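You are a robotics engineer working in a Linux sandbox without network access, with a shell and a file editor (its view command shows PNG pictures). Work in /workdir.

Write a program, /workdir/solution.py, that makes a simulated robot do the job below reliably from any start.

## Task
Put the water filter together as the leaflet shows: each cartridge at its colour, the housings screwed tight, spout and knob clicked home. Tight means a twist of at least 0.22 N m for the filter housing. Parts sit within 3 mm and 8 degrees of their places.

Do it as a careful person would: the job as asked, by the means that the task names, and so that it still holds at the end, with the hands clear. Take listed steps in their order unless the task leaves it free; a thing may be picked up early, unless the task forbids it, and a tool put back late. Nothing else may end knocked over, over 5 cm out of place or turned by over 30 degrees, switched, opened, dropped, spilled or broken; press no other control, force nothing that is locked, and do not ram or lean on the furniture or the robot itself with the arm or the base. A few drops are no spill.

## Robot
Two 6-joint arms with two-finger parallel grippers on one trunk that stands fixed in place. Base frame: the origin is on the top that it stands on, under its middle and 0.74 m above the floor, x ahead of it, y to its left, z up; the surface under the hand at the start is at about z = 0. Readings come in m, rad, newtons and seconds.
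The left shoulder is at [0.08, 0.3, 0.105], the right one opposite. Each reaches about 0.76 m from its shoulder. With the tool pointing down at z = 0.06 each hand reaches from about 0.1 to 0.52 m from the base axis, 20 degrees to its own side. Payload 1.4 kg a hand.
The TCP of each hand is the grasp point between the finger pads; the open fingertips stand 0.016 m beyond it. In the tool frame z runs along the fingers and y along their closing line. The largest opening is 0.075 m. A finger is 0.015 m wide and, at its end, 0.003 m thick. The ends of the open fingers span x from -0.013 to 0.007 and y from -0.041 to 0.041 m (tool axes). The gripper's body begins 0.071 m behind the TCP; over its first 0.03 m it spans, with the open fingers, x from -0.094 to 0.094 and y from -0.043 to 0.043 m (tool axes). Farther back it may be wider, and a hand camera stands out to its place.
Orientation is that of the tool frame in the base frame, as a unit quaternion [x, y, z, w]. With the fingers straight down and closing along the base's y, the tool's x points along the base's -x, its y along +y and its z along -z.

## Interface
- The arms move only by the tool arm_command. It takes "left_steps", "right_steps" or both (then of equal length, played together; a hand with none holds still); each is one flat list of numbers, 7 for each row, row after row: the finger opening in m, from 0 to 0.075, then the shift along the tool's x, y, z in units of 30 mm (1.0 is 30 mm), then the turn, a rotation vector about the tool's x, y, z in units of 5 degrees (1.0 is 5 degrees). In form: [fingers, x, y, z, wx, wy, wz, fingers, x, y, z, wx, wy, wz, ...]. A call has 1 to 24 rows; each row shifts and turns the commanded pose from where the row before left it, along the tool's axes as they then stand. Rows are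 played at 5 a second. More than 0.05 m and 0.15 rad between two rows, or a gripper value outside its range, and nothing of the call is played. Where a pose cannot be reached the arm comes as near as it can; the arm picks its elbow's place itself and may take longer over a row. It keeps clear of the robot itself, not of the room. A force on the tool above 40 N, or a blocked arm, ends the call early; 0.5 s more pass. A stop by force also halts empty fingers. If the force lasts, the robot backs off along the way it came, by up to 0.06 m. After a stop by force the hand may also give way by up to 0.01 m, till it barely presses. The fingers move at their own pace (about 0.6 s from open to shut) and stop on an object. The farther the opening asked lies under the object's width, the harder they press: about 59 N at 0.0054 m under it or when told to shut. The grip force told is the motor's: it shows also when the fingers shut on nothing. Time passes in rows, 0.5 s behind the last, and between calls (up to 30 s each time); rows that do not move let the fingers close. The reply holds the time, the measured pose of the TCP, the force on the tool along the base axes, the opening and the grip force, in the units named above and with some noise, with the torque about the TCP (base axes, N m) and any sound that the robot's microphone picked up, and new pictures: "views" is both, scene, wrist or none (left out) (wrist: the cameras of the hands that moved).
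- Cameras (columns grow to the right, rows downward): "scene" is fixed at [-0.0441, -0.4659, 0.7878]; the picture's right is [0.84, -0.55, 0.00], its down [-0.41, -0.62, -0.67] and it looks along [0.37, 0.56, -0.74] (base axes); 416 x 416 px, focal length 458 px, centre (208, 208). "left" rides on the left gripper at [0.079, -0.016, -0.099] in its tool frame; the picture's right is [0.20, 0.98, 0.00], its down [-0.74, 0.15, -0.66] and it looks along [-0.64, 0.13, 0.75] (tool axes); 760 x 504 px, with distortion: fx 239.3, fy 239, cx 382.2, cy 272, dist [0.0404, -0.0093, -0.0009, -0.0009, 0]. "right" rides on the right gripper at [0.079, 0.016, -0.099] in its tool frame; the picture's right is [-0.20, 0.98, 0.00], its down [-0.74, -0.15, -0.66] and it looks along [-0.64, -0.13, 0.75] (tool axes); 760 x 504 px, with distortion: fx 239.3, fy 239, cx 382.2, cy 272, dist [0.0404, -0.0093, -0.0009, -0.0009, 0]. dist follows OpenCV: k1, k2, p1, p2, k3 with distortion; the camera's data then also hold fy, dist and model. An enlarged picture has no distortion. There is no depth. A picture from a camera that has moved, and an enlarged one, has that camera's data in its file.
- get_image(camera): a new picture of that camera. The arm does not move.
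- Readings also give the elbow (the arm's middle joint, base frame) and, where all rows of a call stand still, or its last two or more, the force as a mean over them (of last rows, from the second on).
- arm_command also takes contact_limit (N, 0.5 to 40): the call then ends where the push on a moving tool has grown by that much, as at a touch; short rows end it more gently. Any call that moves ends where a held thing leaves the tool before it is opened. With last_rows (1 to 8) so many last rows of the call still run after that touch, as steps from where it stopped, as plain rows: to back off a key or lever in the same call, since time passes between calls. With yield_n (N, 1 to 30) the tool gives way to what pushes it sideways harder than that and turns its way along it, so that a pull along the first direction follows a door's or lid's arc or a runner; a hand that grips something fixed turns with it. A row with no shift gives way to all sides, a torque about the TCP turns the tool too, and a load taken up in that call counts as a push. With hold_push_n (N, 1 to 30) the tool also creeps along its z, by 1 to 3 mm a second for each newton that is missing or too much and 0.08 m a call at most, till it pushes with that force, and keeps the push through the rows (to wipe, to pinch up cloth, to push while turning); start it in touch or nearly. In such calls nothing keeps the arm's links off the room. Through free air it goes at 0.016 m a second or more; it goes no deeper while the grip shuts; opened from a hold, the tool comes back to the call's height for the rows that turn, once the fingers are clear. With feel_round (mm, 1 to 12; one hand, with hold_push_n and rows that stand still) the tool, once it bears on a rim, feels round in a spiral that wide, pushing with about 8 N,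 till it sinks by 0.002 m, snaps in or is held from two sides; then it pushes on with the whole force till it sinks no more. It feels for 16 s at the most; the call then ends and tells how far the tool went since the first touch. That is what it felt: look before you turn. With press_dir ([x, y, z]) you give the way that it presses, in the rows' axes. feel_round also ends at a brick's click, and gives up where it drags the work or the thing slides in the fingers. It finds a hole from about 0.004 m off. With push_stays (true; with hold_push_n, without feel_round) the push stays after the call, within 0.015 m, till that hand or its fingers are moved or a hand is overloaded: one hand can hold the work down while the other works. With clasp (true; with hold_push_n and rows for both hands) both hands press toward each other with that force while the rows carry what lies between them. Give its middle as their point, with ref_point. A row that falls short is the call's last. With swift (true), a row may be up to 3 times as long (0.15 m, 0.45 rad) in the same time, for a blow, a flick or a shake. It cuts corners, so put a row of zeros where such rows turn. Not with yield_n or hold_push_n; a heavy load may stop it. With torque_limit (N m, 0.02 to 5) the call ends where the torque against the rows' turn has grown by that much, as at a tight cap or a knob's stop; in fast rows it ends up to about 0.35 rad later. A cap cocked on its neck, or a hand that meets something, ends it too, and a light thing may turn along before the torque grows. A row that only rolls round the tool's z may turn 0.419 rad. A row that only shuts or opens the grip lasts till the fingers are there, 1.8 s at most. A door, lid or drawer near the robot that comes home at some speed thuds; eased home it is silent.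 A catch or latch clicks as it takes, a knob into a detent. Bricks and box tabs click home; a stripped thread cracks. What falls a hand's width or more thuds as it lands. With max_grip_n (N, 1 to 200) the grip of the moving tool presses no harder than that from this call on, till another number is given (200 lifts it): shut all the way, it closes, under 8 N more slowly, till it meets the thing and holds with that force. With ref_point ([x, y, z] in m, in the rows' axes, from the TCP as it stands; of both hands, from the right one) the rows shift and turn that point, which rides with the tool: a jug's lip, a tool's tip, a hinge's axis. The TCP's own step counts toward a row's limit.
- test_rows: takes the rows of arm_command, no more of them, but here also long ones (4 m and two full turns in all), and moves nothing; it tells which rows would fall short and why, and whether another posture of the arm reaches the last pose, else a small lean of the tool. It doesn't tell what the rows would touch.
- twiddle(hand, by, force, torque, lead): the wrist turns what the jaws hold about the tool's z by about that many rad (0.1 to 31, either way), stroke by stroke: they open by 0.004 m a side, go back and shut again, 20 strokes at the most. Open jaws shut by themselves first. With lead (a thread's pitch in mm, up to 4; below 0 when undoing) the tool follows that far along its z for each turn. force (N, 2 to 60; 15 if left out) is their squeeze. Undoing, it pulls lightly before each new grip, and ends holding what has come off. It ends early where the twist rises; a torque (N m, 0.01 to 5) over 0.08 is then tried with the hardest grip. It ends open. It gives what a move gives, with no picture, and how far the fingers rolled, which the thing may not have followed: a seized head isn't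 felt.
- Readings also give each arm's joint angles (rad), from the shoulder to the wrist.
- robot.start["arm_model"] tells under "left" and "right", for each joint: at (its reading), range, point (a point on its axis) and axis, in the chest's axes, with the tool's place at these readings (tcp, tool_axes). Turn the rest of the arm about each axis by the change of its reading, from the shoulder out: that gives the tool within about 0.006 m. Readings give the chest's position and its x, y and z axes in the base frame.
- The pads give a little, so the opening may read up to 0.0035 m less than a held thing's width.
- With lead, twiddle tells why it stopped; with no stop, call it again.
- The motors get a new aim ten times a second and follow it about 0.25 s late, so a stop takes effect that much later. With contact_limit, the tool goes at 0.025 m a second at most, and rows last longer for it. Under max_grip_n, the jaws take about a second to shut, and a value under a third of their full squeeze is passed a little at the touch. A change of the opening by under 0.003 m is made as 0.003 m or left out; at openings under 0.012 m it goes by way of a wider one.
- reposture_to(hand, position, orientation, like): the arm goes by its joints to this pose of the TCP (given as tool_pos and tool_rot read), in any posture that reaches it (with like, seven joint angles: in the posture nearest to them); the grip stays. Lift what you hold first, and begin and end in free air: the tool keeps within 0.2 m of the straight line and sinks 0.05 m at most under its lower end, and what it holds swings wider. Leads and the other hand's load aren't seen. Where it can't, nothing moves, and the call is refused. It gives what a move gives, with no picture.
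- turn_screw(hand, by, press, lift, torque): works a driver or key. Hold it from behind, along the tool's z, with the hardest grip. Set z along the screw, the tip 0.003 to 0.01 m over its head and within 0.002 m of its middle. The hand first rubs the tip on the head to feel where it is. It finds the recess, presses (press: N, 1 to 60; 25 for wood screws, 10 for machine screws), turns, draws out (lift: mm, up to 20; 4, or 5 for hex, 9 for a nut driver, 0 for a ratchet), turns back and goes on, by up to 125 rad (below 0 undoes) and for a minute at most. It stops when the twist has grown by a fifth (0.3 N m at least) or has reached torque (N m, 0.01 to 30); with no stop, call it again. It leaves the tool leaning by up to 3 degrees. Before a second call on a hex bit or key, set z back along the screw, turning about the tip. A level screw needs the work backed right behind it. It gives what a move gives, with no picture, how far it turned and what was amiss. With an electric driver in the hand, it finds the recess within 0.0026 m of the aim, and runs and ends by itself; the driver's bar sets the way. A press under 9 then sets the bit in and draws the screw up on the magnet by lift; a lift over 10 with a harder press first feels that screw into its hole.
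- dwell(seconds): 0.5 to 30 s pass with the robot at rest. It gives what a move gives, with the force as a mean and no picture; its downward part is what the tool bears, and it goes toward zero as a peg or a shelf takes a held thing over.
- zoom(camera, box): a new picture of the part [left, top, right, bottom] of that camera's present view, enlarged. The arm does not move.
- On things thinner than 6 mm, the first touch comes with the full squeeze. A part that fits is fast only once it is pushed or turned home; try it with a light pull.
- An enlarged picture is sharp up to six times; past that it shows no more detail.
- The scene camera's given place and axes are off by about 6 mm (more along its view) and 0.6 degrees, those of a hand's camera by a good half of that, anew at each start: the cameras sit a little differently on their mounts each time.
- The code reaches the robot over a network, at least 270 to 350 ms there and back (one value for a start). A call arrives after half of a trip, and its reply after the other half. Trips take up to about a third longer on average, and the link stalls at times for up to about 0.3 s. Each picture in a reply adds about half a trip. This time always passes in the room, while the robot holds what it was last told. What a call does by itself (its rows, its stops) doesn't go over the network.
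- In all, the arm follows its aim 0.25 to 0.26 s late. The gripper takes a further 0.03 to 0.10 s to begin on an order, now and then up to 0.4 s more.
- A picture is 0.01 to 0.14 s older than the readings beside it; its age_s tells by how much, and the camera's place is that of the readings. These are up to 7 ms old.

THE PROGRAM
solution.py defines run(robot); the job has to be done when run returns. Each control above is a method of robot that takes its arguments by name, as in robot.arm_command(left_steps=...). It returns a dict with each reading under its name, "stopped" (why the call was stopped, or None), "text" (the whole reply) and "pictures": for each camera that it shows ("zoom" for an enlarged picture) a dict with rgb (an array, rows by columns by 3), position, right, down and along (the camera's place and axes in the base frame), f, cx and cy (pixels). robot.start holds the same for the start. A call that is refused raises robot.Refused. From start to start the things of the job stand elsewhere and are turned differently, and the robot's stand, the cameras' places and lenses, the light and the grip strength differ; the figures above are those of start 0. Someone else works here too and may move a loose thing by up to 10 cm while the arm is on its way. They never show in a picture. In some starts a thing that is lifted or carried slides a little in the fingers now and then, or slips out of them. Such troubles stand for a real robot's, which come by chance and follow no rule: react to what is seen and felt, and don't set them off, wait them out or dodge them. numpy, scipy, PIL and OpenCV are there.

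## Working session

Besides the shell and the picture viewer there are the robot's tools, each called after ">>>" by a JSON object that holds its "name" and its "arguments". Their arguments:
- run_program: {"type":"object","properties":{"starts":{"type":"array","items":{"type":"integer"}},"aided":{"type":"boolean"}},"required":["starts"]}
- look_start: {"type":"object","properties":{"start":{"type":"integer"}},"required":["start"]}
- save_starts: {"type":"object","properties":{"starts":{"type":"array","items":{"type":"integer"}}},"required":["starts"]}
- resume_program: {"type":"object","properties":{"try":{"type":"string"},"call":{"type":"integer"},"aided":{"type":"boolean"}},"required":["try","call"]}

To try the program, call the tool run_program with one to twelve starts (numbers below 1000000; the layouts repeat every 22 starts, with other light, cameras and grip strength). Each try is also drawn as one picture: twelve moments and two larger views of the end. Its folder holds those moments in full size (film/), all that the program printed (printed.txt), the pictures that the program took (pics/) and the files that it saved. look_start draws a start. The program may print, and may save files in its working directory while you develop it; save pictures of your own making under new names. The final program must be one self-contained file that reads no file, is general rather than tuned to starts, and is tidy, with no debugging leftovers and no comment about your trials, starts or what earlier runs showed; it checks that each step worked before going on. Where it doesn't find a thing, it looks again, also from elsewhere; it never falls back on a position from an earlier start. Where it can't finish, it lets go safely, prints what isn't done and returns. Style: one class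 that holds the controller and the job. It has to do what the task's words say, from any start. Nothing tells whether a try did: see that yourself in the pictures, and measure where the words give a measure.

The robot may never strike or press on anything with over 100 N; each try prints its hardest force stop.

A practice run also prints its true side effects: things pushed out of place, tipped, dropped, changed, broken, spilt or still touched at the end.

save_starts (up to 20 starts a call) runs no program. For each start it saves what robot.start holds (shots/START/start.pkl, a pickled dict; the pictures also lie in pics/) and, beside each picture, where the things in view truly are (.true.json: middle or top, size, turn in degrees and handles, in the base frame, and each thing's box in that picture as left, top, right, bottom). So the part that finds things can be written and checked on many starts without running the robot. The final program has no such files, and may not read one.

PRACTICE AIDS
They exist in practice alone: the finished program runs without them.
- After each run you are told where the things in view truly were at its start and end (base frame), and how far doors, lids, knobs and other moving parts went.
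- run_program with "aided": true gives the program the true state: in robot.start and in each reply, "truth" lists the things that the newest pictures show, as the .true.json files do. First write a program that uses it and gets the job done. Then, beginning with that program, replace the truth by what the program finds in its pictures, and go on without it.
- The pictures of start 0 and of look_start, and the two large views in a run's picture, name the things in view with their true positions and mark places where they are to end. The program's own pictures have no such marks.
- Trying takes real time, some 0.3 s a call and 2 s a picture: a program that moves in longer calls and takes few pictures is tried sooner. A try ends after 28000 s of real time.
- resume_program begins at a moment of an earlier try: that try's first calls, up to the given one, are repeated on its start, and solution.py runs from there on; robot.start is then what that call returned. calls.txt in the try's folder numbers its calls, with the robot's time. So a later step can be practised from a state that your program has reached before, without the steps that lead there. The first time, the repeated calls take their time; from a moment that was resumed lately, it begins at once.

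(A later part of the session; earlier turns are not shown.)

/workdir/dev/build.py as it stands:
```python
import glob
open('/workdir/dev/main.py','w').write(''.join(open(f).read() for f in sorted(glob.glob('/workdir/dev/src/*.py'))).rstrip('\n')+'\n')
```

```bash
cd /workdir/dev; cat src/60_motion.py src/70_looking.py
```

```text
# ---------------------------------------------------------------- the job

def tool_steps(q):
    """The tool's shift and turn from each of these joint angles to the next, in its own axes."""
    tools = links(q)[:, 6]
    steps = inverse(tools[:-1]) @ tools[1:]
    return np.c_[steps[:, :3, 3], Rotation.from_matrix(steps[:, :3, :3]).as_rotvec()]


def between(a, b, speed=1.0):
    """Readings for the rows of a joint move from a to b, eased at both ends."""
    steps = tool_steps(np.linspace(a, b, 9))
    count = int(8 * max(norm(steps[:, :3]).max() / 0.032, norm(steps[:, 3:]).max() / 0.09) / speed) + 1
    paces = np.r_[0.4, np.ones(count), 0.4] if count > 1 else np.ones(2)
    return a + np.cumsum(paces / paces.sum())[:, None] * (b - a)


def effort(a, b):
    return norm((a - b) * [1.2, 1.2, 1, 0.6, 0.5, 0.35])


class FilterAssembly:
    """Calibrates the arms on the filter base, finds the parts and fits them in the leaflet's order."""

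    def __init__(self, robot):
        self.robot = robot
        self.random = np.random.default_rng(0)
        self.arms = [new_arm('left'), new_arm('right')]
        self.parts = []
        self.steps = []
        self.clicked = False
        self.station = np.eye(4)
        self.scene_pose = None
        self.reply = None
        self.note(robot.start)
        for arm in self.arms:
            self.forget_aim(arm)

    # ------------------------------------------------------------ moving

    def note(self, reply):
        self.reply = reply
        self.clicked |= 'snap' in str(reply.get('heard'))
        for arm in self.arms:
            told = frame(reply[f'{arm.name}_tool_pos'], Rotation.from_quat(reply[f'{arm.name}_tool_rot']).as_matrix())
            arm.q = joint_angles(inverse(arm.told_foot) @ told)[0]
            arm.width = reply[f'{arm.name}_opening']
            self.follow_hand(arm)

    @staticmethod
    def follow_hand(arm):
        if arm.held is not None:
            arm.held.pose = tool_pose(arm) @ arm.in_hand

    @staticmethod
    def forget_aim(arm):
        arm.aim, arm.slack = arm.q.copy(), np.array([-FRICTION, FRICTION])

    def send(self, arm, aims, **options):
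        """Takes the commanded pose through those of these joint angles. Tells whether all rows ran."""
        aims = np.vstack([arm.aim, aims])
        while len(long := np.flatnonzero(np.any(norm(tool_steps(aims).reshape(-1, 2, 3)) > (0.045, 0.14), 1))):
            aims = np.insert(aims, long + 1, (aims[long] + aims[long + 1]) / 2, 0)
        rows = np.insert(tool_steps(aims) / np.repeat((0.03, math.radians(5)), 3), 0, arm.opening, 1)
        for batch in np.array_split(rows, math.ceil(len(rows) / 24)):
            self.note(self.robot.arm_command(views='none', **{f'{arm.name}_steps': batch.ravel().tolist()}, **options))
            if self.reply['stopped'] or 'out of reach' in self.reply['text']:
                self.forget_aim(arm)
                if arm.held is not None and not self.holds(arm):
                    raise RuntimeError(f'the {arm.held.kind.name} slipped out of the fingers')
                return False
        arm.aim = aims[-1]
        return True

    def holds(self, arm):
        return 'left the tool' not in str(self.reply['stopped']) and arm.width > 0.6 * arm.held.kind.width

    def play(self, arm, path, touching=False):
        """Moves through these readings, aiming ahead of them by the friction of each joint.

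        Moves that touch nothing also teach how large that friction is.
        """
        lag, way, aims = np.clip(arm.aim - arm.q, *arm.slack), arm.way, [arm.aim]
        start = arm.q
        for step, q in zip(np.diff(np.vstack([start, path]), axis=0), path):
            lag, way = np.clip(lag + 10 * step, *arm.slack), np.clip(way + step / BACKLASH, -1, 1)
            aims.append(q + lag)
        ran = self.send(arm, np.array(aims[1:] + aims[-1:]))
        arrived = ran and effort(arm.q, path[-1]) < 0.08
        arm.way = way if arrived and len(path) > 3 else np.clip(arm.way + (arm.q - start) / BACKLASH, -1, 1)
        if arrived and not touching:
            for side, sign in enumerate((-1, 1)):
                slid = (lag == arm.slack[side]) & (sign * (arm.q - start) > 0.0015)
                change = 0.3 * slid * (np.clip(arm.aim - arm.q, -4 * FRICTION, 4 * FRICTION) - lag)
                arm.slack[side] += change
                arm.slack[1 - side] += change / 2
            drift = 0.15 * arm.slack.mean(0) * (arm.held is None)
            arm.aim, arm.slack = arm.aim - drift, np.sort(arm.slack - drift, axis=0)
        return arrived

    def straight(self, arm, goal, step=0.008, touching=False):
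        """Moves the tool along a straight line."""
        start = tool_pose(arm)
        whole = step_between(start, goal)
        count = int(max(norm(whole[:3]) / step, norm(whole[3:]) / 0.06)) + 1
        tools = nudged(start, whole * np.linspace(0, 1, count + 1)[1:, None])
        path, room = readings_for(arm, tools)
        for _ in range(3):
            path, room = readings_for(arm, tools, np.clip(arm.way + (path - arm.q) / BACKLASH, -1, 1))
        if room.min() < -0.1:
            raise RuntimeError('out of reach')
        return self.play(arm, np.clip(path, LOWEST + 0.015, HIGHEST - 0.015), touching)

    def settle(self, arm, goal, within=0.0009, point=ORIGIN):
        """Corrects the tool's pose till this point of the tool frame is where it belongs."""
        for _ in range(5):
            if norm(apply(tool_pose(arm), point[None]) - apply(goal, point[None]))[0] < within:
                break
            self.straight(arm, goal)

    def grip(self, arm, opening, force=200, rows=2):
        arm.opening = float(np.clip(opening, 0, WIDEST))
        self.send(arm, np.tile(arm.aim, (rows, 1)), max_grip_n=force)
        return arm.width

    # ------------------------------------------------------------ finding a way

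    def robot_feet(self):
        feet = [rod(a.foot[:3, 3], a.foot[:3, 3] + 0.16 * Z, 0.05) for a in self.arms]
        plates = [box(a.foot[:3, 3] - 0.01 * X, (0.038, 0.105, 0.008)) for a in self.arms]
        return feet + plates + placed(inverse(self.station), [rod(ORIGIN, 0.12 * Z, 0.055)])

    def part_solids(self, apart=None):
        return [solid for part in self.parts if part.pose is not None and part is not apart
                for solid in placed(part.pose, part.kind.solids)]

    def obstacles(self, arm, apart, other_at):
        """All that the arm has to keep off, but for one part, with the other arm at these readings."""
        return [TABLE, BOARD, BASE] + SURROUNDINGS + FITTINGS + self.robot_feet() + self.part_solids(apart) \
            + arm_solids(self.other(arm), other_at)

    def in_the_way(self, arm):
        """What the arm has to keep off now. While a part's place is unknown, it could be anywhere."""
        unknown = [part.kind for part in self.parts if part.pose is None and part.kind is not SEAL]
        anywhere = [box((0, 0, 0), (0.3, 0.62, 0.125))] if unknown else []
        return self.obstacles(arm, arm.held, self.other(arm).q) + anywhere \
            + [post(HOLDER - 0.02 * Y, 0.165, 0.05)] * any(kind is SPOUT for kind in unknown)

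    def other(self, arm):
        return self.arms[arm is self.arms[0]]

    @staticmethod
    def clearance(arm, q, solids, balls):
        frames = true_links(arm, q)
        points = apply(frames[..., 6, :, :], balls[:, :3])
        hand = (distance(points, solids, 0.065) - balls[:, 3]).min(-1)
        in_upper_arm = apply(inverse(frames[..., 1, :, :]), points)
        own = (distance(in_upper_arm, [rod(ORIGIN, 0.28 * Z, 0.045)]) - balls[:, 3]).min(-1)
        return np.minimum.reduce([hand, own, distance(link_balls(frames)[..., 1:, :], solids).min(-1) - 0.048])

    @staticmethod
    def carried_balls(arm):
        balls = hand_balls(arm.side, max(arm.opening, arm.width))
        if arm.held is None:
            return balls
        skin = arm.held.kind.skin
        return np.vstack([balls, np.c_[apply(arm.in_hand, skin[:, :3]), skin[:, 3]]])

    def route(self, arm, goal, room):
        """Readings to pass on the way to the goal, keeping this much room where its ends allow."""
        solids, balls, ends = self.in_the_way(arm), self.carried_balls(arm), np.array([arm.q, goal])
        at_ends, tips = self.clearance(arm, ends, solids, balls), tool_pose(arm, ends)[:, :3, 3]

        def advance(a, b):
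            """The stretch from a toward b that is free, and whether it gets there."""
            q = np.linspace(a, b, 3 + int(effort(a, b) / 0.03))
            away = norm(tool_pose(arm, q)[:, None, :3, 3] - tips)
            free = self.clearance(arm, q, solids, balls) > np.minimum(room, (at_ends - 0.002 + 0.1 * away).min(1))
            return (q, True) if free[1:].all() else (q[:max(np.argmin(free[1:]), 1)], False)

        def shortened(stops):
            for _ in range(40):
                way = np.vstack([np.linspace(a, b, 4, endpoint=False) for a, b in zip(stops, stops[1:])] + [goal])
                i, k = np.sort(self.random.choice(len(way), 2, replace=False))
                i, k = (i // 4 * 4, (k + 3) // 4 * 4) if self.random.random() < 0.7 else (i, k)
                shorter = stops[:(i + 3) // 4] + [way[i], way[k]] + stops[k // 4 + 1:]
                costs = [sum(effort(a, b) + 0.2 for a, b in zip(s, s[1:])) for s in (shorter, stops)]
                if costs[0] < costs[1] - 0.01 and advance(way[i], way[k])[1]:
                    stops = shorter
            return stops

        if advance(*ends)[1]:
            return [goal]
        trees = [[[end]] for end in ends]
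        for attempt in range(250):
            spread = self.random.uniform(0.1, 0.7) * (self.random.normal(size=6) * 0.7 - [0, 0.5, 0.2, 0, 0, 0])
            target = np.clip(arm.q + self.random.uniform(-0.1, 1.1) * (goal - arm.q) + spread, LOWEST + 0.08, HIGHEST - 0.08)
            if readings_for(arm, tool_pose(arm, target))[1] < 0.04:
                continue
            for tree in trees[::1 if attempt % 2 else -1]:
                branch = min(tree, key=lambda stops: effort(stops[-1], target))
                stretch, there = advance(branch[-1], target)
                target = stretch[-1]
                tree.append(branch + [target] * (len(stretch) > 1))
            if there:
                return shortened(trees[0][-1] + trees[1][-1][-2::-1])[1:]
        return None

    def travel(self, arm, goal):
        stops = self.route(arm, goal, 0.02) or self.route(arm, goal, 0.01)
        if stops is None:
            raise RuntimeError('no free way')
        speed = 1.0 if arm.held is None else 0.7
        if not self.play(arm, np.vstack([between(a, b, speed) for a, b in zip([arm.q] + stops, stops)])):
            raise RuntimeError('stopped on the way')

    def rest(self, arm):
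        """Readings with the hand raised and swung as far aside as there is room."""
        q = np.array([(swing * arm.side, -0.5, -0.25, 1.3, 0, 0) for swing in (0.7, 0.5, 0.3, 0.1, -0.1)])
        room = self.clearance(arm, q, SURROUNDINGS, hand_balls(arm.side, WIDEST))
        return q[np.argmax(np.minimum(room, 0.03))]

    def park(self, arm):
        if effort(arm.q, self.rest(arm)) > 0.1:
            self.travel(arm, self.rest(arm))

    # ------------------------------------------------------------ looking

    def fit_camera(self, view, doubt, reaches):
        """Corrects the view's pose by the edges of the base and the board."""
        solids = self.part_solids()

        def evidence(pose, reach):
            view.pose = pose
            edges = station_edges(pose[:3, 3], reach > 7)
            on_base = edges[:, 2] > 0.0101
            seen = in_sight(view, edges[:, :3], solids) & (on_base | ~hidden(pose[:3, 3], edges[:, :3], [BASE]))
            return [(view, edges[seen])]

        prior = view.pose
        span = 3 * math.sqrt(np.diag(doubt)[3:].max()) + 3 * math.sqrt(np.diag(doubt)[:3].max())
        start = prior
        for width, step in ((3, 0.02), (1.5, 0.007)):
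            if span > 4 * step:
                angles = np.arange(-min(span, 0.15), min(span, 0.15) + 1e-6, step)
                moves = start @ frame(ORIGIN, turn(grid(angles, angles, angles))) @ inverse(start)
                edges = evidence(start, 8)[0][1][::2]
                start = inverse(best_move(view, edges, moves, width)) @ start if len(edges) else start
                span = 0.029
        fit = fit_pose(start, prior, doubt, evidence, reaches, -1)
        fit.sound = fit.good >= (40 if reaches[0] > 7 else 15) and fit.share > 0.5
        view.pose = fit.pose if fit.sound else prior
        return fit

    def hand_view(self, arm):
        view = new_view(self.robot.get_image(camera=arm.name)['pictures'][arm.name])
        view.q = joint_angles(inverse(arm.told_foot) @ view.pose @ inverse(arm.told_mount))[0]
        view.way, view.solids = arm.way, arm_solids(self.other(arm)) + arm_solids(arm)[:1] + self.robot_feet()
        view.pose = arm.mount
        mask_hand(view, arm.width)
        return view

    def look(self, arm):
        """A picture of the arm's camera. Where it shows the base, it improves the arm's calibration."""
        view = self.hand_view(arm)
        view.pose, by_error, by_joint = camera_model(arm, view.q, view.way)
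        doubt = by_error @ arm.doubt @ by_error.T + 2 * model_scatter(by_joint)
        view.fit = self.fit_camera(view, doubt, (12, 12, 8, 5, 3, 2, 2) if len(arm.sightings) < 5 else (7, 5, 3, 2, 2))
        if view.fit.sound:
            arm.sightings.append(Record(q=view.q, way=view.way, pose=view.pose, weight=view.fit.weight, pull=view.fit.pull))
            calibrate(arm)
        view.pose, view.tool = camera_model(arm, view.q, view.way, True)[0], true_links(arm, view.q, view.way)[6]
        view.colours = colour_map(view)
        self.follow_hand(arm)
        return view

    def look_scene(self):
        view = new_view(self.robot.get_image(camera='scene')['pictures']['scene'])
        view.pose = view.pose if self.scene_pose is None else self.scene_pose
        view.solids = arm_solids(self.arms[0]) + arm_solids(self.arms[1]) + self.robot_feet()
        view.colours = colour_map(view)
        return view

    def find_station(self):
        """Finds the filter base in the scene picture; from then on places count from it."""
        view = self.look_scene()
        told = view.pose
        edges = station_edges(told[:3, 3] - 0.3 * X)[::4]
        spots = grid(np.arange(0.12, 0.5, 0.006), np.arange(-0.3, 0.36, 0.006), [0], np.arange(-0.3, 0.31, 0.05))
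        station = best_move(view, edges, frame(spots[:, :3], turn(Z, spots[:, 3])), 2.5)
        view.pose, view.solids = inverse(station) @ told, placed(inverse(station), view.solids)
        doubt = np.diag([0.015] * 3 + [0.008, 0.008, 0.02]) ** 2
        view.pose = self.fit_camera(view, doubt, (8, 6, 4, 3)).pose
        slide = best_move(view, station_edges(view.pose[:3, 3]), frame(np.arange(-0.2, 0.2, 0.002)[:, None] * Y), 1.5)
        view.pose, view.solids = inverse(slide) @ view.pose, placed(inverse(slide), view.solids)
        fit = self.fit_camera(view, doubt / 4, (5, 4, 3, 2, 2))
        if not fit.sound:
            return False
        level = told @ inverse(view.pose)
        self.station = frame(level[:3, 3] * [1, 1, 0], turn(Z, math.atan2(level[1, 0], level[0, 0])))
        self.scene_pose = view.pose
        for arm in self.arms:
            arm.foot = inverse(self.station) @ arm.told_foot
        return True

    def vantages(self, arm, target, nearest, farthest):
        """Free readings from which the hand's camera sees the target at such a distance, and the camera's poses."""
        q = self.random.uniform((-1.45, -1.0, -1.1, -0.2, -0.9, -1.5), (1.45, 0.9, 0.9, 1.42, 0.9, 1.5), (30000, 6))
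        cameras = true_foot(arm) @ links(q)[:, 6] @ arm.mount
        seen = apply(inverse(cameras), target[None])[:, 0]
        x, y = (seen[:, :2] / np.maximum(seen[:, 2:], 1e-6)).T
        q = q[(abs(x) < 0.6) & (y > -0.8) & (y < -0.3) & (norm(seen) > nearest) & (norm(seen) < farthest)
              & (cameras[:, 2, 3] < 0.42)][:900]
        q = q[readings_for(arm, tool_pose(arm, q))[1] > 0.1]
        q = q[self.clearance(arm, q, self.in_the_way(arm), self.carried_balls(arm)) > 0.025][:250]
        return q, tool_pose(arm, q) @ arm.mount

    def calibrate_arm(self, arm):
        """Looks at the base from postures that tell the most about the arm. Gives the views."""
        marks = grid((-0.05, 0.05), np.linspace(-0.165, 0.165, 5), [BASE_TOP])
        q, cameras = self.vantages(arm, BASE.pose[:3, 3] + 0.03 * arm.side * Y, 0.22, 0.48)
        local = apply(inverse(cameras), marks)
        x, y = (local[..., i] / np.maximum(local[..., 2], 1e-3) for i in (0, 1))
        worth = np.mean(((abs(x) < 1.3) & (y > -1.0) & (y < -0.2)) * np.minimum(1, 0.3 / norm(local)), 1)
        views, left = [], list(range(len(q)))
        while left and len(arm.sightings) < 7 and len(views) < 14:
            gains = []
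            for i in left:
                by_error = camera_model(arm, q[i], np.sign(q[i] - arm.q))[1] / np.array([0.001] * 3 + [0.003] * 3)[:, None]
                news = np.linalg.slogdet(np.eye(6) + by_error @ arm.doubt @ by_error.T)[1]
                gains.append((news if arm.sightings else 0) + 8 * worth[i] - 0.5 * effort(arm.q, q[i]))
            self.travel(arm, q[left.pop(int(np.argmax(gains)))])
            views.append(self.look(arm))
            if len(views) == 1:
                arm.mount = fit_mount(arm, views).pose
                calibrate(arm)
        mount = fit_mount(arm, views)
        if len(arm.sightings) < 5 or mount.share < 0.7:
            raise RuntimeError(f'the {arm.name} camera could not be calibrated')
        arm.mount = mount.pose
        calibrate(arm)
        views = [view for view in views if view.fit.sound]
        for view, seen in zip(views, arm.sightings):
            view.pose = seen.pose
        return views

    def prepare(self):
        """Calibrates both arms, reads the labels and finds the parts."""
        found = self.find_station()
        for arm in self.arms:
            arm.opening = WIDEST
            self.play(arm, between(arm.q, arm.q + [0, -0.3, 0, -0.1, 0, 0], 0.7))
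            self.play(arm, between(arm.q, self.rest(arm) * [found, 1, 1, 1, 1, 1]))
        if not (found or self.find_station()):
            raise RuntimeError('the filter base is not in sight')
        self.parts = [Record(kind=step.kind, colour=step.colour, pose=None, last_place=None, vote=0, fast=False)
                      for step in leaflet_steps(CARTRIDGE_COLOURS)[::-1]]
        views = []
        for arm in self.arms:
            views += self.calibrate_arm(arm)
            self.park(arm)
        self.steps = leaflet_steps(read_labels(views))
        self.locate_lost(views + [self.look_scene()])
```

```bash
cd /workdir/dev; cat src/72_parts.py src/80_plan.py
```

```text
    # ------------------------------------------------------------ finding the parts

    def likes(self, part, views):
        explained = [solid for other in self.parts if other.colour == part.colour and other is not part
                     and other.pose is not None for solid in placed(other.pose, other.kind.solids)]
        return [likeness(view, part.colour, explained + RAILS * (part.colour == 'black')) for view in views]

    def hiding(self, part):
        """What may hide this part. A housing's clear wall and a seal's hole hide nothing worth the name."""
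        return [BASE] + FITTINGS[:6:2] * (part.kind is SEAL) \
            + [solid for other in self.parts if other.pose is not None and other is not part and other.kind is not SEAL
               and not (part.kind is HOUSING and norm(other.pose[:2, 3] - part.pose[:2, 3]) < 0.01)
               for solid in placed(other.pose, other.kind.solids)]

    def edges_seen(self, part, pose, views):
        solids = self.hiding(part)
        edges = [moved(pose, part_edges(part, apply(inverse(pose), view.pose[None, :3, 3])[0])) for view in views]
        return [(view, rows[in_sight(view, rows[:, :3], solids)]) for view, rows in zip(views, edges)]

    def measure(self, part, views, pivot, spread):
        """Fits the part to the views; its pose may be off by about the spread along and about the pivot's axes."""
        kind, starts, spread = part.kind, [part.pose], np.array(spread)
        if kind is not SPOUT:
            likes = self.likes(part, views)
            starts.append(best_near(kind, part.pose, pivot, spread, views, likes, self.random))
        axes = pivot[:3, :3]
        lever = np.cross(axes.T, part.pose[:3, 3] - pivot[:3, 3]).T
        root = np.block([[axes, lever], [0 * axes, axes]]) * spread
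        fits = [fit_pose(start, part.pose, root @ root.T, lambda pose, _: self.edges_seen(part, pose, views), (5, 3, 2, 2))
                for start in starts]
        fit = max(fits, key=lambda fit: fit.good)
        fit.score, fit.telling = len(views) * fit.share, len(views) * 0.6
        if kind is not SPOUT:
            fit.score, fit.telling = np.ravel(match(kind, fit.pose[None], views, likes, self.hiding(part)))
        fit.sound = fit.good >= 10 and fit.share > 0.35 and fit.score >= (1.25 - 2 * fit.share) * fit.telling
        return fit

    def guesses(self, part, views):
        """The most likely poses of a lost part: the best standing one, the best lying one and the best seat."""
        kind = part.kind
        if kind is SPOUT:
            poses = frame(HOLDER, turn(Z, WAYS) @ turn(Y, 0.07))
            part.pose = poses[0]
            traces = [[trace(view, edges, 2) for view, edges in self.edges_seen(part, pose, views) if len(edges)]
                      for pose in poses]
            return [poses[np.argmax([sum(np.sum(found & (abs(off) < 1.5)) for off, _, found in t) for t in traces])]]
        likes = self.likes(part, views)
        poses = likely_poses(kind, views, likes)
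        poses = poses[distance(middle_of(kind, poses), [BASE] + self.part_solids(part)) > 0.4 * min(kind.radius, kind.length)]
        seats = np.array([step.seat if kind is HOUSING else step.home for step in self.steps if step.kind is kind])
        groups = [group for group in (poses[poses[:, 2, 2] > 0.5], poses[poses[:, 2, 2] < 0.5], seats) if len(group)]
        return [group[np.argmax(match(kind, group, views, likes)[0])] for group in groups]

    def locate_lost(self, views):
        """Seeks the lost parts in these views."""
        for part in self.parts:
            if part.pose is None:
                kind, fits = part.kind, []
                for part.pose in self.guesses(part, views):
                    fit = self.measure(part, views, frame(middle_of(kind, part.pose)), [min(kind.radius / 5, 0.003 + kind.length / 40)] * 3 + [0.12] * 3)
                    resting = at_rest(kind, fit.pose)
                    fit.worth = fit.score * (0.5 + fit.share) * (1 if resting is None else 1.2)
                    fit.pose = fit.pose if resting is None else resting
                    fits.append(fit)
                best = max(fits, key=lambda fit: fit.worth)
                part.pose = best.pose if best.sound and best.score > 1.1 else None
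                part.vote = float(kind is KNOB and best.pose[2, 2] > 0.9)
                if part.pose is not None:
                    self.tell_ends(part, views)

    def tell_ends(self, part, views):
        """Turns the part's frame so that its open end is the lower one, as far as the views tell."""
        if part.kind is HOUSING or part.kind is KNOB:
            part.vote += sum(end_vote(part, view, self.hiding(part)) for view in views)
            if part.vote < 0:
                part.pose, part.vote = flipped(part.kind, part.pose), -part.vote
        else:
            part.vote = math.inf

    def lose(self, part):
        part.last_place, part.pose = middle_of(part.kind, part.pose) * [1, 1, 0] + 0.03 * Z, None
        for step in self.steps:
            step.part = None if step.part is part else step.part

    def look_at(self, target, earlier, liking=lambda directions: 0):
        """A view of the target from the nearer arm, from another direction than the earlier views."""
        for arm in sorted(self.arms, key=lambda a: (a.held is not None, norm(a.foot[:3, 3] - target))):
            q, cameras = self.vantages(arm, target, 0.18, 0.4)
            if len(q):
                self.park(self.other(arm))
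                eyes = cameras[:, :3, 3]
                directions = unit(eyes - target)
                solids = [s for s in self.part_solids() + self.robot_feet() if distance(target, [s]) > 0.005]
                news = np.min([norm(directions - unit(view.pose[:3, 3] - target)) for view in earlier] + [0 * q[:, 0] + 0.7], 0)
                merit = news + liking(directions) + 0.5 * directions[:, 2] - hidden(target, eyes, solids) - 0.15 * effort(q, arm.q)
                self.travel(arm, q[np.argmax(merit)])
                return self.look(arm)
        return self.look_scene()

    def search(self, wanted):
        """Looks round for the lost parts: where they were last, then all over the table."""
        def lost():
            return [part for part in self.parts if part.pose is None]

        targets = [part.last_place for part in lost() if part.last_place is not None for _ in range(3)]
        if any(part.kind is wanted for part in lost()):
            targets += [np.array((x, side * y, 0.03)) for side in (1, -1)
                        for x, y in ((-0.12, 0.12), (-0.1, 0.33), (-0.12, 0.48), (0.12, 0.42), (0.13, 0.25), (0.12, 0.05))]
        views = [self.look_scene()] if targets else []
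        for target in targets:
            if lost():
                views.append(self.look_at(target, views))
                self.locate_lost(views)
        for part in lost():
            part.last_place = None

    def make_sure_of_ends(self, part):
        views = []
        while part.vote < 0.9 and len(views) < 3:
            middle, axis = middle_of(part.kind, part.pose), part.pose[:3, 2]
            views.append(self.look_at(middle, views, lambda directions: -4 * abs(abs(directions @ axis) - 0.72)))
            self.confirm(part, views[-1])
            self.tell_ends(part, views[-1:])

    def confirm(self, part, view):
        """Measures a resting part anew, and counts as lost whatever else the view fails to show."""
        for other in self.parts:
            if other.pose is not None and other.kind.length > 0.02 and other.kind is not SPOUT and not other.fast \
                    and other is not part and not any(step.part is other for step in self.steps[3:6] if self.steps[6].tries):
                score, telling = np.ravel(match(other.kind, other.pose[None], [view], self.likes(other, [view]), self.hiding(other)))
                if telling > 0.5 and score < -0.4 * telling:
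                    self.lose(other)
        turning = 0.1 if abs(part.pose[2, 2]) < 0.7 or part.kind is SPOUT else 0.001
        fit = self.measure(part, [view], frame(middle_of(part.kind, part.pose)), [0.005, 0.005, 0.0015, 0.015, 0.015, turning])
        if not fit.sound:
            self.lose(part)
            raise RuntimeError(f'the {part.kind.name} is not where it was')
        part.pose = fit.pose

    # ------------------------------------------------------------ planning a carry

    def handling(self, arm, part, pose, grips):
        """How well the arm can take or leave the part at this pose with each grip: from 0 to 1."""
        kind, tools = part.kind, pose @ grips
        poses = np.stack([shifted(tools, share * lift_off(kind, pose) * Z) for share in (0, 0.35, 1)]
                         + [backed(tools, by) for by in (0.018, BACK_OFF)], -3)
        return self.merit(arm, part, poses, kind.width + 0.016)

    def merit(self, arm, part, poses, opening):
        """How well the tool gets through each row of poses, by room to move, clearance and ease of the wrist."""
        q, room = readings_for(arm, poses)
        room = np.minimum(room, 1.7 - abs(q[..., 0])).min(-1)
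        merit, able = np.zeros(room.shape), room > 0.05
        if able.any():
            solids = self.obstacles(arm, part, self.rest(self.other(arm)))
            gap = self.clearance(arm, q[able], solids, hand_balls(arm.side, opening)).min(-1)
            gap += 0.0035 * (part.kind is SEAL)             # so thin that the fingertips may touch what it lies on
            strain = np.mean(q[able][..., 4] ** 2 + 0.3 * q[able][..., 5] ** 2, -1)
            fair = (0.4 + 0.6 * np.minimum(room[able] / 0.2, 1)) * (0.5 + 0.5 * np.minimum(gap / 0.01, 1))
            merit[able] = np.where(gap > 0.0012, fair / (1 + 0.15 * strain), 0)
        return merit

    def free_spots(self, kind, reach, count):
        """Level spots with this much room round them: some that both arms reach well, some for each arm."""
        spots = grid(np.arange(-0.24, 0.22, 0.012), np.arange(-0.45, 0.45, 0.012), [0])
        floors = floor_under(spots[:, None] + (reach + 0.006) * spokes(8))
        spots[:, 2] = floors[:, 0]
        room = distance(spots + 0.012 * Z, [BASE] + SURROUNDINGS + FITTINGS + self.robot_feet() + self.part_solids()) - reach
        usable = (np.ptp(floors, axis=1) == 0) & (room > 0.02)
        spots, room = spots[usable], np.minimum(room[usable], 0.06)
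        awkward = [abs(norm(spots - arm.foot[:3, 3]) - 0.3) for arm in self.arms]
        chosen = []
        for cost in [np.max(awkward, 0)] * (2 * count) + awkward * count:
            crowded = sum(norm(spots - spot) < 0.05 for spot in chosen)
            chosen += [spots[np.argmin(crowded + 0.4 * cost - room + 0.03 * norm(spots))]] if len(spots) else []
        return chosen

    def places(self, part, seat, grips, thoroughness):
        """Where the part can be left: its seat, then spots to stand it on, then to lay it on.

        Each has its merits for both arms and all grips, and the value of the best way on to the seat.
        """
        kind, poses = part.kind, [seat]
        if thoroughness > 0 and kind is SPOUT:
            poses += [frame(HOLDER, turn(Z, k * math.pi / 2)) for k in range(4)]
        elif thoroughness > 0:
            poses += [frame(spot) for spot in self.free_spots(kind, kind.radius, 2)]
        if thoroughness > 1 and kind is not SPOUT and kind is not SEAL:
            poses += [posed(kind, spot + kind.radius * Z, turn(Z, k * math.pi / 2) @ turn(Y, math.pi / 2))
                      for spot in self.free_spots(kind, kind.length / 2, 1) for k in range(4)]
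        merits = np.array([[self.handling(arm, part, pose, grips).max(-1) for arm in self.arms] for pose in poses])
        merits[0] *= seating_quality(kind, grips[:, 0])
        carries = np.max(merits[:, None] * merits[None], (2, 3))
        values = np.r_[1.0, np.zeros(len(poses) - 1)]
        for _ in range(3):
            values[1:] = 0.7 * np.max(carries[1:] * values, 1)
        return [Record(pose=pose, merits=m, value=value) for pose, m, value in zip(poses, merits, values)]

    def plan(self, part, seat):
        """The arm and the grip to take the part with, and the places to choose from then. None if there is no way."""
        kind, grips = part.kind, grips_on(part.kind)
        axis = part.pose[:3, 2]
        if kind is not SPOUT and abs(axis[2]) < 0.95:
            level = unit(np.cross(Z, axis))
            part.pose = frame(part.pose[:3, 3], np.c_[np.cross(level, axis), level, axis])
        ends = [part.pose] + [flipped(kind, part.pose)] * (kind is CARTRIDGE or kind is SEAL)
        takes = np.array([[self.handling(arm, part, pose, grips) for arm in self.arms] for pose in ends])
        lever = norm(np.cross(grips[:, 0, :3, 3] - kind.length / 2 * Z, part.pose[2, :3]))
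        takes *= 1 - 3 * lever[:, None] * (kind is not SEAL)
        for thoroughness, enough in enumerate((0.3, 0.04, 0) if takes.any() else ()):
            places = self.places(part, seat, grips, thoroughness)
            values = takes * np.max([place.merits * place.value for place in places], 0)[..., None]
            if values.max() > enough:
                end, arm, grip, way = np.unravel_index(values.argmax(), values.shape)
                part.pose = ends[end]
                return self.arms[arm], grips[grip, way], places
        return None

    def choose_place(self, arm, places):
        """The best of these places for the part as it is held now, turned as suits the arm; or None."""
        kind, best, most = arm.held.kind, None, 0
        turns = frame(ORIGIN, turn(Z, WAYS[:1] if kind is SPOUT else WAYS))
        for place in places:
            values = self.handling(arm, arm.held, place.pose, turns @ inverse(arm.in_hand)) * (place.value + 1e-6)
            values *= seating_quality(kind, inverse(arm.in_hand)) if place is places[0] else 1
            if values.max() > most:
                best, most = place.pose @ turns[values.argmax()], values.max()
        return best
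```

```bash
cd /workdir/dev; cat src/90_job.py; cat dbg.txt; cat mk.py ed.py
```

```text
    # ------------------------------------------------------------ handling

    def reach_in(self, arm, part, grip, opening, back=BACK_OFF):
        """Brings the open fingers round the part, after a close look at it. Tells whether it was still as planned."""
        self.park(self.other(arm))
        arm.opening, planned = min(opening, WIDEST), part.pose @ grip
        self.travel(arm, readings_for(arm, backed(planned, back))[0])
        self.confirm(part, self.look(arm))
        tool = part.pose @ grip
        if norm(step_between(planned, tool) * ([1] * 3 + [0.06] * 3)) > 0.008:
            return False
        arm.way_out = backed(tool, back)
        self.straight(arm, backed(tool, 0.022))
        self.straight(arm, tool, 0.005, touching=True)
        if norm(tool_pose(arm)[:3, 3] - tool[:3, 3]) > 0.005:
            raise RuntimeError(f'the fingers met something on their way to the {part.kind.name}')
        self.settle(arm, tool)
        return True

    def take(self, arm, part, grip):
        kind = part.kind
        if not self.reach_in(arm, part, grip, kind.width + 0.016):
            return False
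        if abs(self.grip(arm, 0, kind.squeeze, 6) - kind.width) > 0.003:
            raise RuntimeError(f'the fingers missed the {kind.name}')
        tool = tool_pose(arm)
        arm.held, arm.in_hand = part, inverse(tool) @ part.pose
        arm.in_hand[1, 3] -= (arm.in_hand @ grip)[1, 3]
        arm.way_out = shifted(tool, lift_off(kind, part.pose) * Z)
        self.withdraw(arm)
        self.inspect(arm)
        return True

    def inspect(self, arm):
        """Measures how the part sits between the fingers: about as before or, if that fits badly, slid farther."""
        view, part, best = self.look(arm), arm.held, None
        for slid, turned in ((0.002, 0.04), (0.007, 0.2)):
            fit = self.measure(part, [view], view.tool, [slid, 0.0007, slid, 0.02, turned, 0.02 + turned * (part.kind is SPOUT)])
            if fit.sound and (best is None or fit.good > 1.15 * best.good):
                best = fit
            if fit.sound and fit.share > 0.7:
                break
        if best is None:
            raise RuntimeError(f'the {part.kind.name} is not seen between the fingers')
        arm.in_hand = inverse(view.tool) @ best.pose
        self.follow_hand(arm)

    def withdraw(self, arm):
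        if arm.way_out is not None:
            self.straight(arm, arm.way_out, 0.006)
            arm.way_out = None

    def let_go(self, arm):
        part, arm.held = arm.held, None
        self.grip(arm, arm.width + (0.009 if part.kind is SEAL else 0.016))
        self.forget_aim(arm)
        arm.way_out = backed(tool_pose(arm))
        self.withdraw(arm)

    def lower(self, arm, pose, height):
        """Brings the held part to this height over the pose."""
        goal = shifted(pose, height * Z) @ inverse(arm.in_hand)
        self.straight(arm, goal, 0.006, touching=True)
        if arm.held.pose[2, 3] > pose[2, 3] + height + 0.005:
            raise RuntimeError(f'the {arm.held.kind.name} met something on its way down')
        self.settle(arm, goal, point=arm.in_hand[:3, 3])

    def press(self, arm, pose, force):
        """Pushes the held part straight down onto the pose, by aiming each joint past it as its softness asks."""
        tool = shifted(pose, (arm.held.pose[2, 3] - pose[2, 3] - 0.001) * Z) @ inverse(arm.in_hand)
        frames = true_links(arm)[:6]
        axes = (frames[:, :3, :3] @ JOINT_AXES[:, :, None])[..., 0]
        wind = dot(np.cross(axes, middle_of(arm.held.kind, pose) - frames[:, :3, 3]), -force * Z) / STIFFNESS
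        self.aim_at(arm, readings_for(arm, tool)[0] + wind + FRICTION * np.tanh(wind / FRICTION))

    def aim_at(self, arm, aim):
        rows = np.linspace(arm.aim, aim, int(effort(aim, arm.aim) / 0.025) + 2)
        self.send(arm, np.vstack([rows[1:], aim]))

    def touch_down(self, arm, pose):
        """Lets the held part down till it bears lightly. Tells whether it has then come near the pose."""
        self.straight(arm, shifted(pose, 0.002 * Z) @ inverse(arm.in_hand), 0.004, touching=True)
        self.press(arm, pose, 2.5)
        return arm.held.pose[2, 3] < pose[2, 3] + 0.008

    def set_down(self, arm, pose):
        self.lower(arm, pose, 0.008)
        self.touch_down(arm, pose)
        self.aim_at(arm, arm.q)
        part = arm.held
        self.let_go(arm)
        part.pose = pose

    def insert(self, arm, seat):
        """Sets the held part on its seat; knob and spout are pushed till they click."""
        part, kind = arm.held, arm.held.kind
        for i, height in enumerate(kind.stops):
            if i:
                self.inspect(arm)
            self.lower(arm, seat, height)
        for offset in () if kind is SEAL else np.vstack([ORIGIN, 0.0018 * spokes(5)]):
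            if offset.any():
                self.lower(arm, shifted(seat, offset), kind.stops[-1])
            if self.touch_down(arm, shifted(seat, offset)):
                break
        else:
            if kind is not SEAL:
                raise RuntimeError(f'the {kind.name} does not go onto its seat')
        if kind is KNOB or kind is SPOUT:
            self.clicked = False
            for force in (7, 12, 16, 19, 22, 25, 28, 31, 34):
                part.fast = self.clicked
                self.press(arm, seat, force)
                if part.fast or part.pose[2, 3] < seat[2, 3] - 0.012:
                    break
            part.fast = self.clicked
        if kind is not SEAL:
            self.aim_at(arm, arm.q)
        self.let_go(arm)
        part.pose = shifted(seat, -0.01 * (kind is SEAL) * Z)

    def deliver(self, arm, places):
        """Carries the held part to its seat or, failing that, to where it can be taken in a better grip."""
        part, pose = arm.held, self.choose_place(arm, places)
        if pose is None:
            return False
        over = shifted(pose, lift_off(part.kind, pose) * Z)
        self.travel(arm, readings_for(arm, over @ inverse(arm.in_hand))[0])
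        self.inspect(arm)
        arm.way_out = over @ inverse(arm.in_hand)
        if miss(pose, places[0].pose)[0] < 0.001:
            self.insert(arm, pose)
            if part.kind is not SEAL:
                self.check_seat(arm, part)
        else:
            self.set_down(arm, pose)
        return True

    def check_seat(self, arm, part):
        """Measures how a part that has just been let go sits on the base."""
        spread = [0.0007, 0.0007, 0.004, 0.05 if part.kind is SEAL else 0.015, 0.05 if part.kind is SEAL else 0.015, 0.1]
        views = [self.look(arm)]
        for _ in range(3):
            fit = self.measure(part, views, part.pose, spread)
            if fit.sound:
                part.pose = fit.pose
                return
            views = [self.look_at(middle_of(part.kind, part.pose), views)]
        if not part.fast:
            self.lose(part)

    def tamp(self, part, home):
        """Presses a seal down its neck with a fingertip on each side."""
        axes = turn(Z, WAYS) @ tool_axes(0, np.radians([0, 10, 20]))[:, None]
        tools = (home @ frame(0.002 * Z, axes) @ frame((-0.0015, 0, -0.016))).reshape(-1, 4, 4)
        poses = np.stack([shifted(tools, height * Z) for height in (0, 0.02, 0.05)], 1)
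        merits = [self.merit(arm, part, poses, 0.048) / (3 + effort(readings_for(arm, tools)[0], arm.q)) for arm in self.arms]
        if not np.any(merits):
            raise RuntimeError('no room to press the seal down')
        side, best = np.unravel_index(np.argmax(merits * self.random.uniform(0.8, 1, len(tools))), np.shape(merits))
        arm, (low, near, high) = self.arms[side], poses[best]
        self.park(self.other(arm))
        arm.opening = 0.048
        self.travel(arm, readings_for(arm, high)[0])
        self.look(arm)
        arm.way_out = high
        self.straight(arm, near)
        self.settle(arm, near)
        self.straight(arm, low, 0.004, touching=True)
        self.withdraw(arm)
        part.pose = home
        self.check_seat(arm, part)
        part.fast = part.pose is not None and miss(part.pose, home)[0] < 0.002

    # ------------------------------------------------------------ screwing

    def best_stroke(self, part, seat):
        """An arm and the tool's poses, in the seat's frame, along the longest good clockwise stroke."""
        grips = frame(0.101 * Z, turn(Z, -WAYS) @ tool_axes(0, np.radians([12, 18, 25, 35, 45]))[:, None]) @ frame(-0.001 * X)
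        tools, best, most = seat @ grips, None, 0
        for arm in self.arms:
            merits = self.merit(arm, part, np.stack([tools, backed(tools, 0.012)], -3), 0.068)
            free = self.merit(arm, part, np.stack([backed(tools, 0.022), backed(tools, 0.035)], -3), 0.068) > 0
            for tilt, start, count in grid(range(len(grips)), range(24), range(3, 10)):
                ways = (start + np.arange(count)) % 24
                value = merits[tilt, ways].min() * (count - 1) / (1 + 0.15 * tilt) * free[tilt, ways].any()
                if value > most:
                    best, most = (arm, grips[tilt, ways], np.flatnonzero(free[tilt, ways])), value
        if best is None:
            raise RuntimeError('no room to turn the housing')
        return best

    def sweep(self, arm, tools, touching):
        """Swings the tool from the first of these poses through the others. Gives the twist that it then meets."""
        q = readings_for(arm, tools)[0]
        self.play(arm, readings_for(arm, tools[1:], np.sign(np.diff(q, axis=0)))[0], touching)
        return self.reply[f'{arm.name}_ft_torque'][2]

    def grip_housing(self, arm, tool, squeeze):
        self.settle(arm, tool, 0.001)
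        if abs(self.grip(arm, 0, squeeze, 4) - HOUSING.width) > 0.003:
            raise RuntimeError('the fingers missed the housing')

    def stroke(self, arm, tools, squeeze):
        """Grips the housing, turns it along these poses, lets go and comes back. Gives the twist that it took."""
        self.grip_housing(arm, tools[0], squeeze)
        twist = self.sweep(arm, subdivided(shifted(tools, np.linspace(ORIGIN, -0.0015 * Z, len(tools))), 2), True)
        self.grip(arm, 0.067)
        self.sweep(arm, subdivided(tools[::-1], 2), False)
        return twist

    def tighten(self, arm, tools, idle):
        """Turns the housing on bit by bit in a firm grip. Tells whether the twist rose well past that of a tight one."""
        self.grip_housing(arm, tools[0], 32)
        tools, tight = subdivided(tools, 12), False
        for count in range(2, len(tools) + 1):
            if tight := self.sweep(arm, tools[count - 2:count], True) > idle + 2 * TIGHT:
                break
        self.aim_at(arm, arm.q)
        self.grip(arm, 0.067)
        self.sweep(arm, tools[count - 1::-1], False)
        return tight

    def screw(self, part, seat):
        """Screws the housing down. The light grip is a clutch: it slips before the loose base can turn."""
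        arm, grips, entries = self.best_stroke(part, seat)
        tools, entry = seat @ grips, entries[0]
        self.park(self.other(arm))
        arm.opening = 0.068
        self.travel(arm, readings_for(arm, backed(tools[entry], 0.035))[0])
        self.look(arm)
        self.straight(arm, tools[entry], 0.005)
        if entry:
            self.sweep(arm, subdivided(tools[entry::-1], 2), False)
        arm.way_out, twists = shifted(tools[0], 0.012 * Z), []
        while len(twists) * (len(tools) - 1) < 4.5 * len(WAYS) and not part.fast:
            idle = min(np.median(twists or [0.08]), 0.2)
            twists.append(self.stroke(arm, tools, 11))
            part.fast = twists[-1] > idle + 0.13 and self.tighten(arm, tools[:4], idle)
        if entry:
            self.sweep(arm, subdivided(tools[:entry + 1], 2), False)
        arm.way_out = backed(tools[entry], 0.035)
        self.withdraw(arm)
        part.pose = shifted(seat, -THREAD * Z)
        self.check_seat(arm, part)

    # ------------------------------------------------------------ the steps

    def advance(self, step):
        """Takes the next action toward this step."""
        kind, seat = step.kind, step.seat
        holder = next((arm for arm in self.arms if arm.held is not None), None)
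        if holder is None:
            self.search(kind)
            loose = [part for part in self.parts if part.kind is kind and part.colour == step.colour
                     and part.pose is not None and not any(part is other.part for other in self.steps)]
            loose.sort(key=lambda part: norm(part.pose[:3, 3] - seat[:3, 3]))
            if loose and self.finish_step(step, loose[0]):
                return
            for part in loose:
                self.make_sure_of_ends(part)
                plan = self.plan(part, seat)
                if plan is not None:
                    holder, grip, places = plan
                    if not self.take(holder, part, grip) or self.deliver(holder, places):
                        return
                    break
            else:
                raise RuntimeError(f'no {kind.name} can be ' + ('taken' if loose else 'found'))
        if not self.deliver(holder, self.places(holder.held, seat, grips_on(kind), 2)):
            raise RuntimeError(f'there is no place for the {kind.name}')

    def finish_step(self, step, part):
        """Fastens a part that is on its seat, and counts the step as done once the part is home."""
        kind, (off, lean) = step.kind, miss(part.pose, step.home)
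        if kind is SEAL and not part.fast and off < 0.016:
            self.tamp(part, step.home)
        elif kind is HOUSING and not part.fast and off < THREAD + 0.004 and lean < 0.1:
            self.screw(part, step.seat)
        elif off < 0.003 and lean < 0.12 and (part.fast or kind is CARTRIDGE):
            step.part = part
        else:
            return False
        return True

    def recover(self):
        """After a setback: opens a hand that holds nothing and backs both out of where they are."""
        for arm in self.arms:
            if arm.held is not None and not self.holds(arm):
                self.lose(arm.held)
                arm.held = None
            if arm.held is None and arm.opening == 0:
                self.grip(arm, arm.width + 0.016)
            self.withdraw(arm)

    def attempt(self, action, *arguments):
        try:
            action(*arguments)
            return True
        except (RuntimeError, self.robot.Refused) as setback:
            print(f'Setback: {setback}.')
            return False

    def run(self):
        if self.steps or self.attempt(self.prepare):
            while (step := next((step for step in self.steps if step.part is None), None)) and step.tries < 16:
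                step.tries += 1
                if not self.attempt(self.advance, step):
                    self.attempt(self.recover)
        for arm in self.arms:
            self.attempt(self.park, arm)
        undone = [f'{step.colour} {step.kind.name}' for step in self.steps or leaflet_steps(CARTRIDGE_COLOURS) if step.part is None]
        print('Not fitted: ' + ', '.join(undone) + '.' if undone else 'The filter is put together.')


def run(robot):
    FilterAssembly(robot).run()


# ================================================================ development harness
import pickle, time, os, functools
RESUME = None
np.set_printoptions(precision=3, suppress=True, linewidth=170)
KINDS = {k.name: k for k in (SEAL, CARTRIDGE, HOUSING, KNOB, SPOUT)}
TRUE_NAMES = {'seal': 'seal', 'cartridge': 'cartridge', 'housing': 'filter housing', 'knob': 'knob', 'spout': 'filter spout'}


def mm(v):
    return (np.asarray(v) * 1000).round(1)


class Logged:
    def __init__(s, robot, n=0):
        s._r, s._f, s.start, s.Refused, s.n, s.last, s.truth = robot, open('log.pkl', 'wb'), robot.start, robot.Refused, n, robot.start, []
        s._put('start', {}, robot.start)

    def _put(s, name, k, r):
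        r = dict(r)
        r['pictures'] = {c: {**p, 'rgb': cv2.imencode('.png', np.asarray(p['rgb']))[1]} for c, p in r.get('pictures', {}).items()}
        pickle.dump((s.n, name, k, r), s._f)
        s._f.flush()

    def __getattr__(s, name):
        f = getattr(s._r, name)

        def call(**k):
            s.n += 1
            try:
                r = f(**k)
            except s.Refused as e:
                s.n -= 1
                raise
            s._put(name, k, r)
            s.last = r if 'time' in r else s.last
            if r.get('pictures'):
                s.truth = r.get('truth', [])
            odd = [l for l in r['text'].split('\n') if not l.startswith(('left', 'right', 'chest', 'time')) and name != 'get_image']
            if r.get('stopped') or odd:
                print(f'      #{s.n}', r.get('stopped') or '', *odd)
            return r
        return call


def pname(p):
    return f'{p.colour} {p.kind.name}'


def pstr(p):
    return 'lost' if p.pose is None else f'{mm(p.pose[:3, 3])} ax {mm(p.pose[:3, 2]).round()}'


class Traced(FilterAssembly):
    base_true = None
    keep_states = True

    def say(s, *a):
        print(f'#{s.robot.n} {s.robot.last.get("time", 0):.0f}s', *a, flush=True)

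    def versus(s, p):
        for t in s.robot.truth:
            if t['name'] == 'water filter base':
                s.base_true = frame(np.array(t['centre']) * [1, 1, 0], turn(Z, math.radians(t['yaw'] + 90)))
        T = [t for t in s.robot.truth if TRUE_NAMES[p.kind.name] in t['name'] and (p.kind is not HOUSING or 'seal' not in t['name'])]
        if s.base_true is None or not T or p.pose is None:
            return ''
        mid = middle_of(p.kind, p.pose) + (0.029 * p.pose[:3, 0] if p.kind is SPOUT else 0)
        P = apply(inverse(s.base_true), np.array([t['centre'] for t in T]))
        i = np.argmin(norm(P - mid))
        return f'ERR {mm(mid - P[i])} tilt {math.degrees(math.acos(np.clip(p.pose[2, 2], -1, 1))):.1f}/{T[i].get("tilt", 0)}'

    def save(s):
        if s.keep_states:
            pickle.dump({k: v for k, v in vars(s).items() if k not in ('robot', 'reply')}, open(f'state{s.robot.n}.pkl', 'wb'))

    def load(s, path):
        vars(s).update(pickle.load(open(path, 'rb')))
        for p in s.parts + s.steps:
            p.kind = KINDS[p.kind.name]

    def prepare(s):
        super().prepare()
        s.say('prepared; station', mm(s.station[:3, 3]), [st.colour for st in s.steps[3:6]])
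        for p in s.parts:
            print('    ', pname(p), pstr(p), 'vote', round(p.vote, 2), s.versus(p))

    def advance(s, step):
        s.save()
        s.say('=== step', [st is step for st in s.steps].index(True), pname(step), 'try', step.tries)
        return super().advance(step)

    def look(s, arm):
        v = super().look(arm)
        s.say('  look', arm.name, 'fit', v.fit.good, round(v.fit.share, 2), '' if v.fit.sound else 'UNSOUND')
        return v

    def measure(s, part, views, *a, **k):
        old = part.pose
        f = super().measure(part, views, *a, **k)
        p = Record(kind=part.kind, pose=f.pose)
        print(f'        measure {pname(part)} n{len(views)} good {f.good} share {f.share:.2f} score {f.score:.2f}/{f.telling:.2f}', '' if f.sound else 'UNSOUND',
              pstr(p), 'moved', mm(middle_of(part.kind, f.pose) - middle_of(part.kind, old)), s.versus(p))
        return f

    def lose(s, part):
        s.say('  LOST', pname(part), pstr(part))
        return super().lose(part)

    def take(s, arm, part, grip):
        s.say('take', pname(part), pstr(part), arm.name, f'tilt {math.degrees(math.atan2(-(grip[2, 0]), -grip[2, 2])):.0f} at {mm(grip[:3, 3])}')
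        return super().take(arm, part, grip)

    def grip(s, arm, opening, *a, **k):
        w = super().grip(arm, opening, *a, **k)
        if opening == 0 and not getattr(s, 'quiet', False):
            s.say('  shut', mm(w), s.reply[arm.name + '_finger_force'])
        return w

    def lower(s, arm, pose, height):
        try:
            return super().lower(arm, pose, height)
        finally:
            s.say('  lower', mm(height), pstr(arm.held) if arm.held else '')

    def press(s, arm, pose, force, *a, **k):
        r = super().press(arm, pose, force, *a, **k)
        s.say('  press', force, pstr(arm.held), s.reply[arm.name + '_force'], 'CLICK' * s.clicked)
        return r

    def set_down(s, arm, pose):
        s.say('set down at', mm(pose[:3, 3]), pose[:3, 2])
        return super().set_down(arm, pose)

    def best_stroke(s, *a):
        b = super().best_stroke(*a)
        s.say(f'screw {b[0].name} tilt {math.degrees(math.acos(-b[1][0, 2, 2])):.0f} x {15 * len(b[1]) - 15}')
        return b

    def stroke(s, arm, tools, squeeze, *a, **k):
        s.quiet = True
        t = super().stroke(arm, tools, squeeze, *a, **k)
        s.quiet = False
        s.say('  stroke', squeeze, len(tools), 'twist', t)
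        return t

    def sweep(s, arm, tools, touching):
        t = super().sweep(arm, tools, touching)
        if touching and len(tools) == 2:
            print('        twist', t)
        return t


def run(robot):
    job = Traced(Logged(robot, RESUME[1] if RESUME else 0))
    if RESUME:
        job.load(f'/workdir/runs/{RESUME[0]}/state{RESUME[1]}.pkl')
        job.note(robot.start)
    job.run()
    job.say('end; cpu', round(time.process_time()))
"""mk.py [try call]: solution.py = main + harness"""
import sys
exec(open('/workdir/dev/build.py').read())
d=open('/workdir/dev/dbg.txt').read();m=open('/workdir/dev/main.py').read()
open('/workdir/dev/traced.py','w').write(m+d)
if len(sys.argv)>2: d=d.replace('RESUME = None',f'RESUME = ({sys.argv[1]!r}, {sys.argv[2]})')
open('/workdir/solution.py','w').write(m+d)
import glob
def sub(old,new,count=1):
    hits=[f for f in glob.glob('/workdir/dev/src/*.py') if old in open(f).read()]
    assert len(hits)==1,(len(hits),old[:80])
    s=open(hits[0]).read();assert count==0 or s.count(old)==count,(s.count(old),old[:80]);open(hits[0],'w').write(s.replace(old,new))
def func(name,new):
    """replace a whole function or method"""
    import re
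    for f in glob.glob('/workdir/dev/src/*.py'):
        s=open(f).read();m=re.search(r'^( *)(@staticmethod\n *)?def '+name+r'\(',s,re.M)
        if m:
            ind=len(m.group(1));lines=s[m.start():].split('\n');i=2 if m.group(2) else 1
            while i<len(lines) and (not lines[i].strip() or len(lines[i])-len(lines[i].lstrip())>ind): i+=1
            while not lines[i-1].strip(): i-=1
            rest='\n'.join(lines[i:])
            open(f,'w').write(s[:m.start()]+(new.strip('\n')+'\n'+rest if new.strip() else rest.lstrip('\n')));return
    raise KeyError(name)
import atexit;atexit.register(lambda:exec(open('/workdir/dev/build.py').read()))
```

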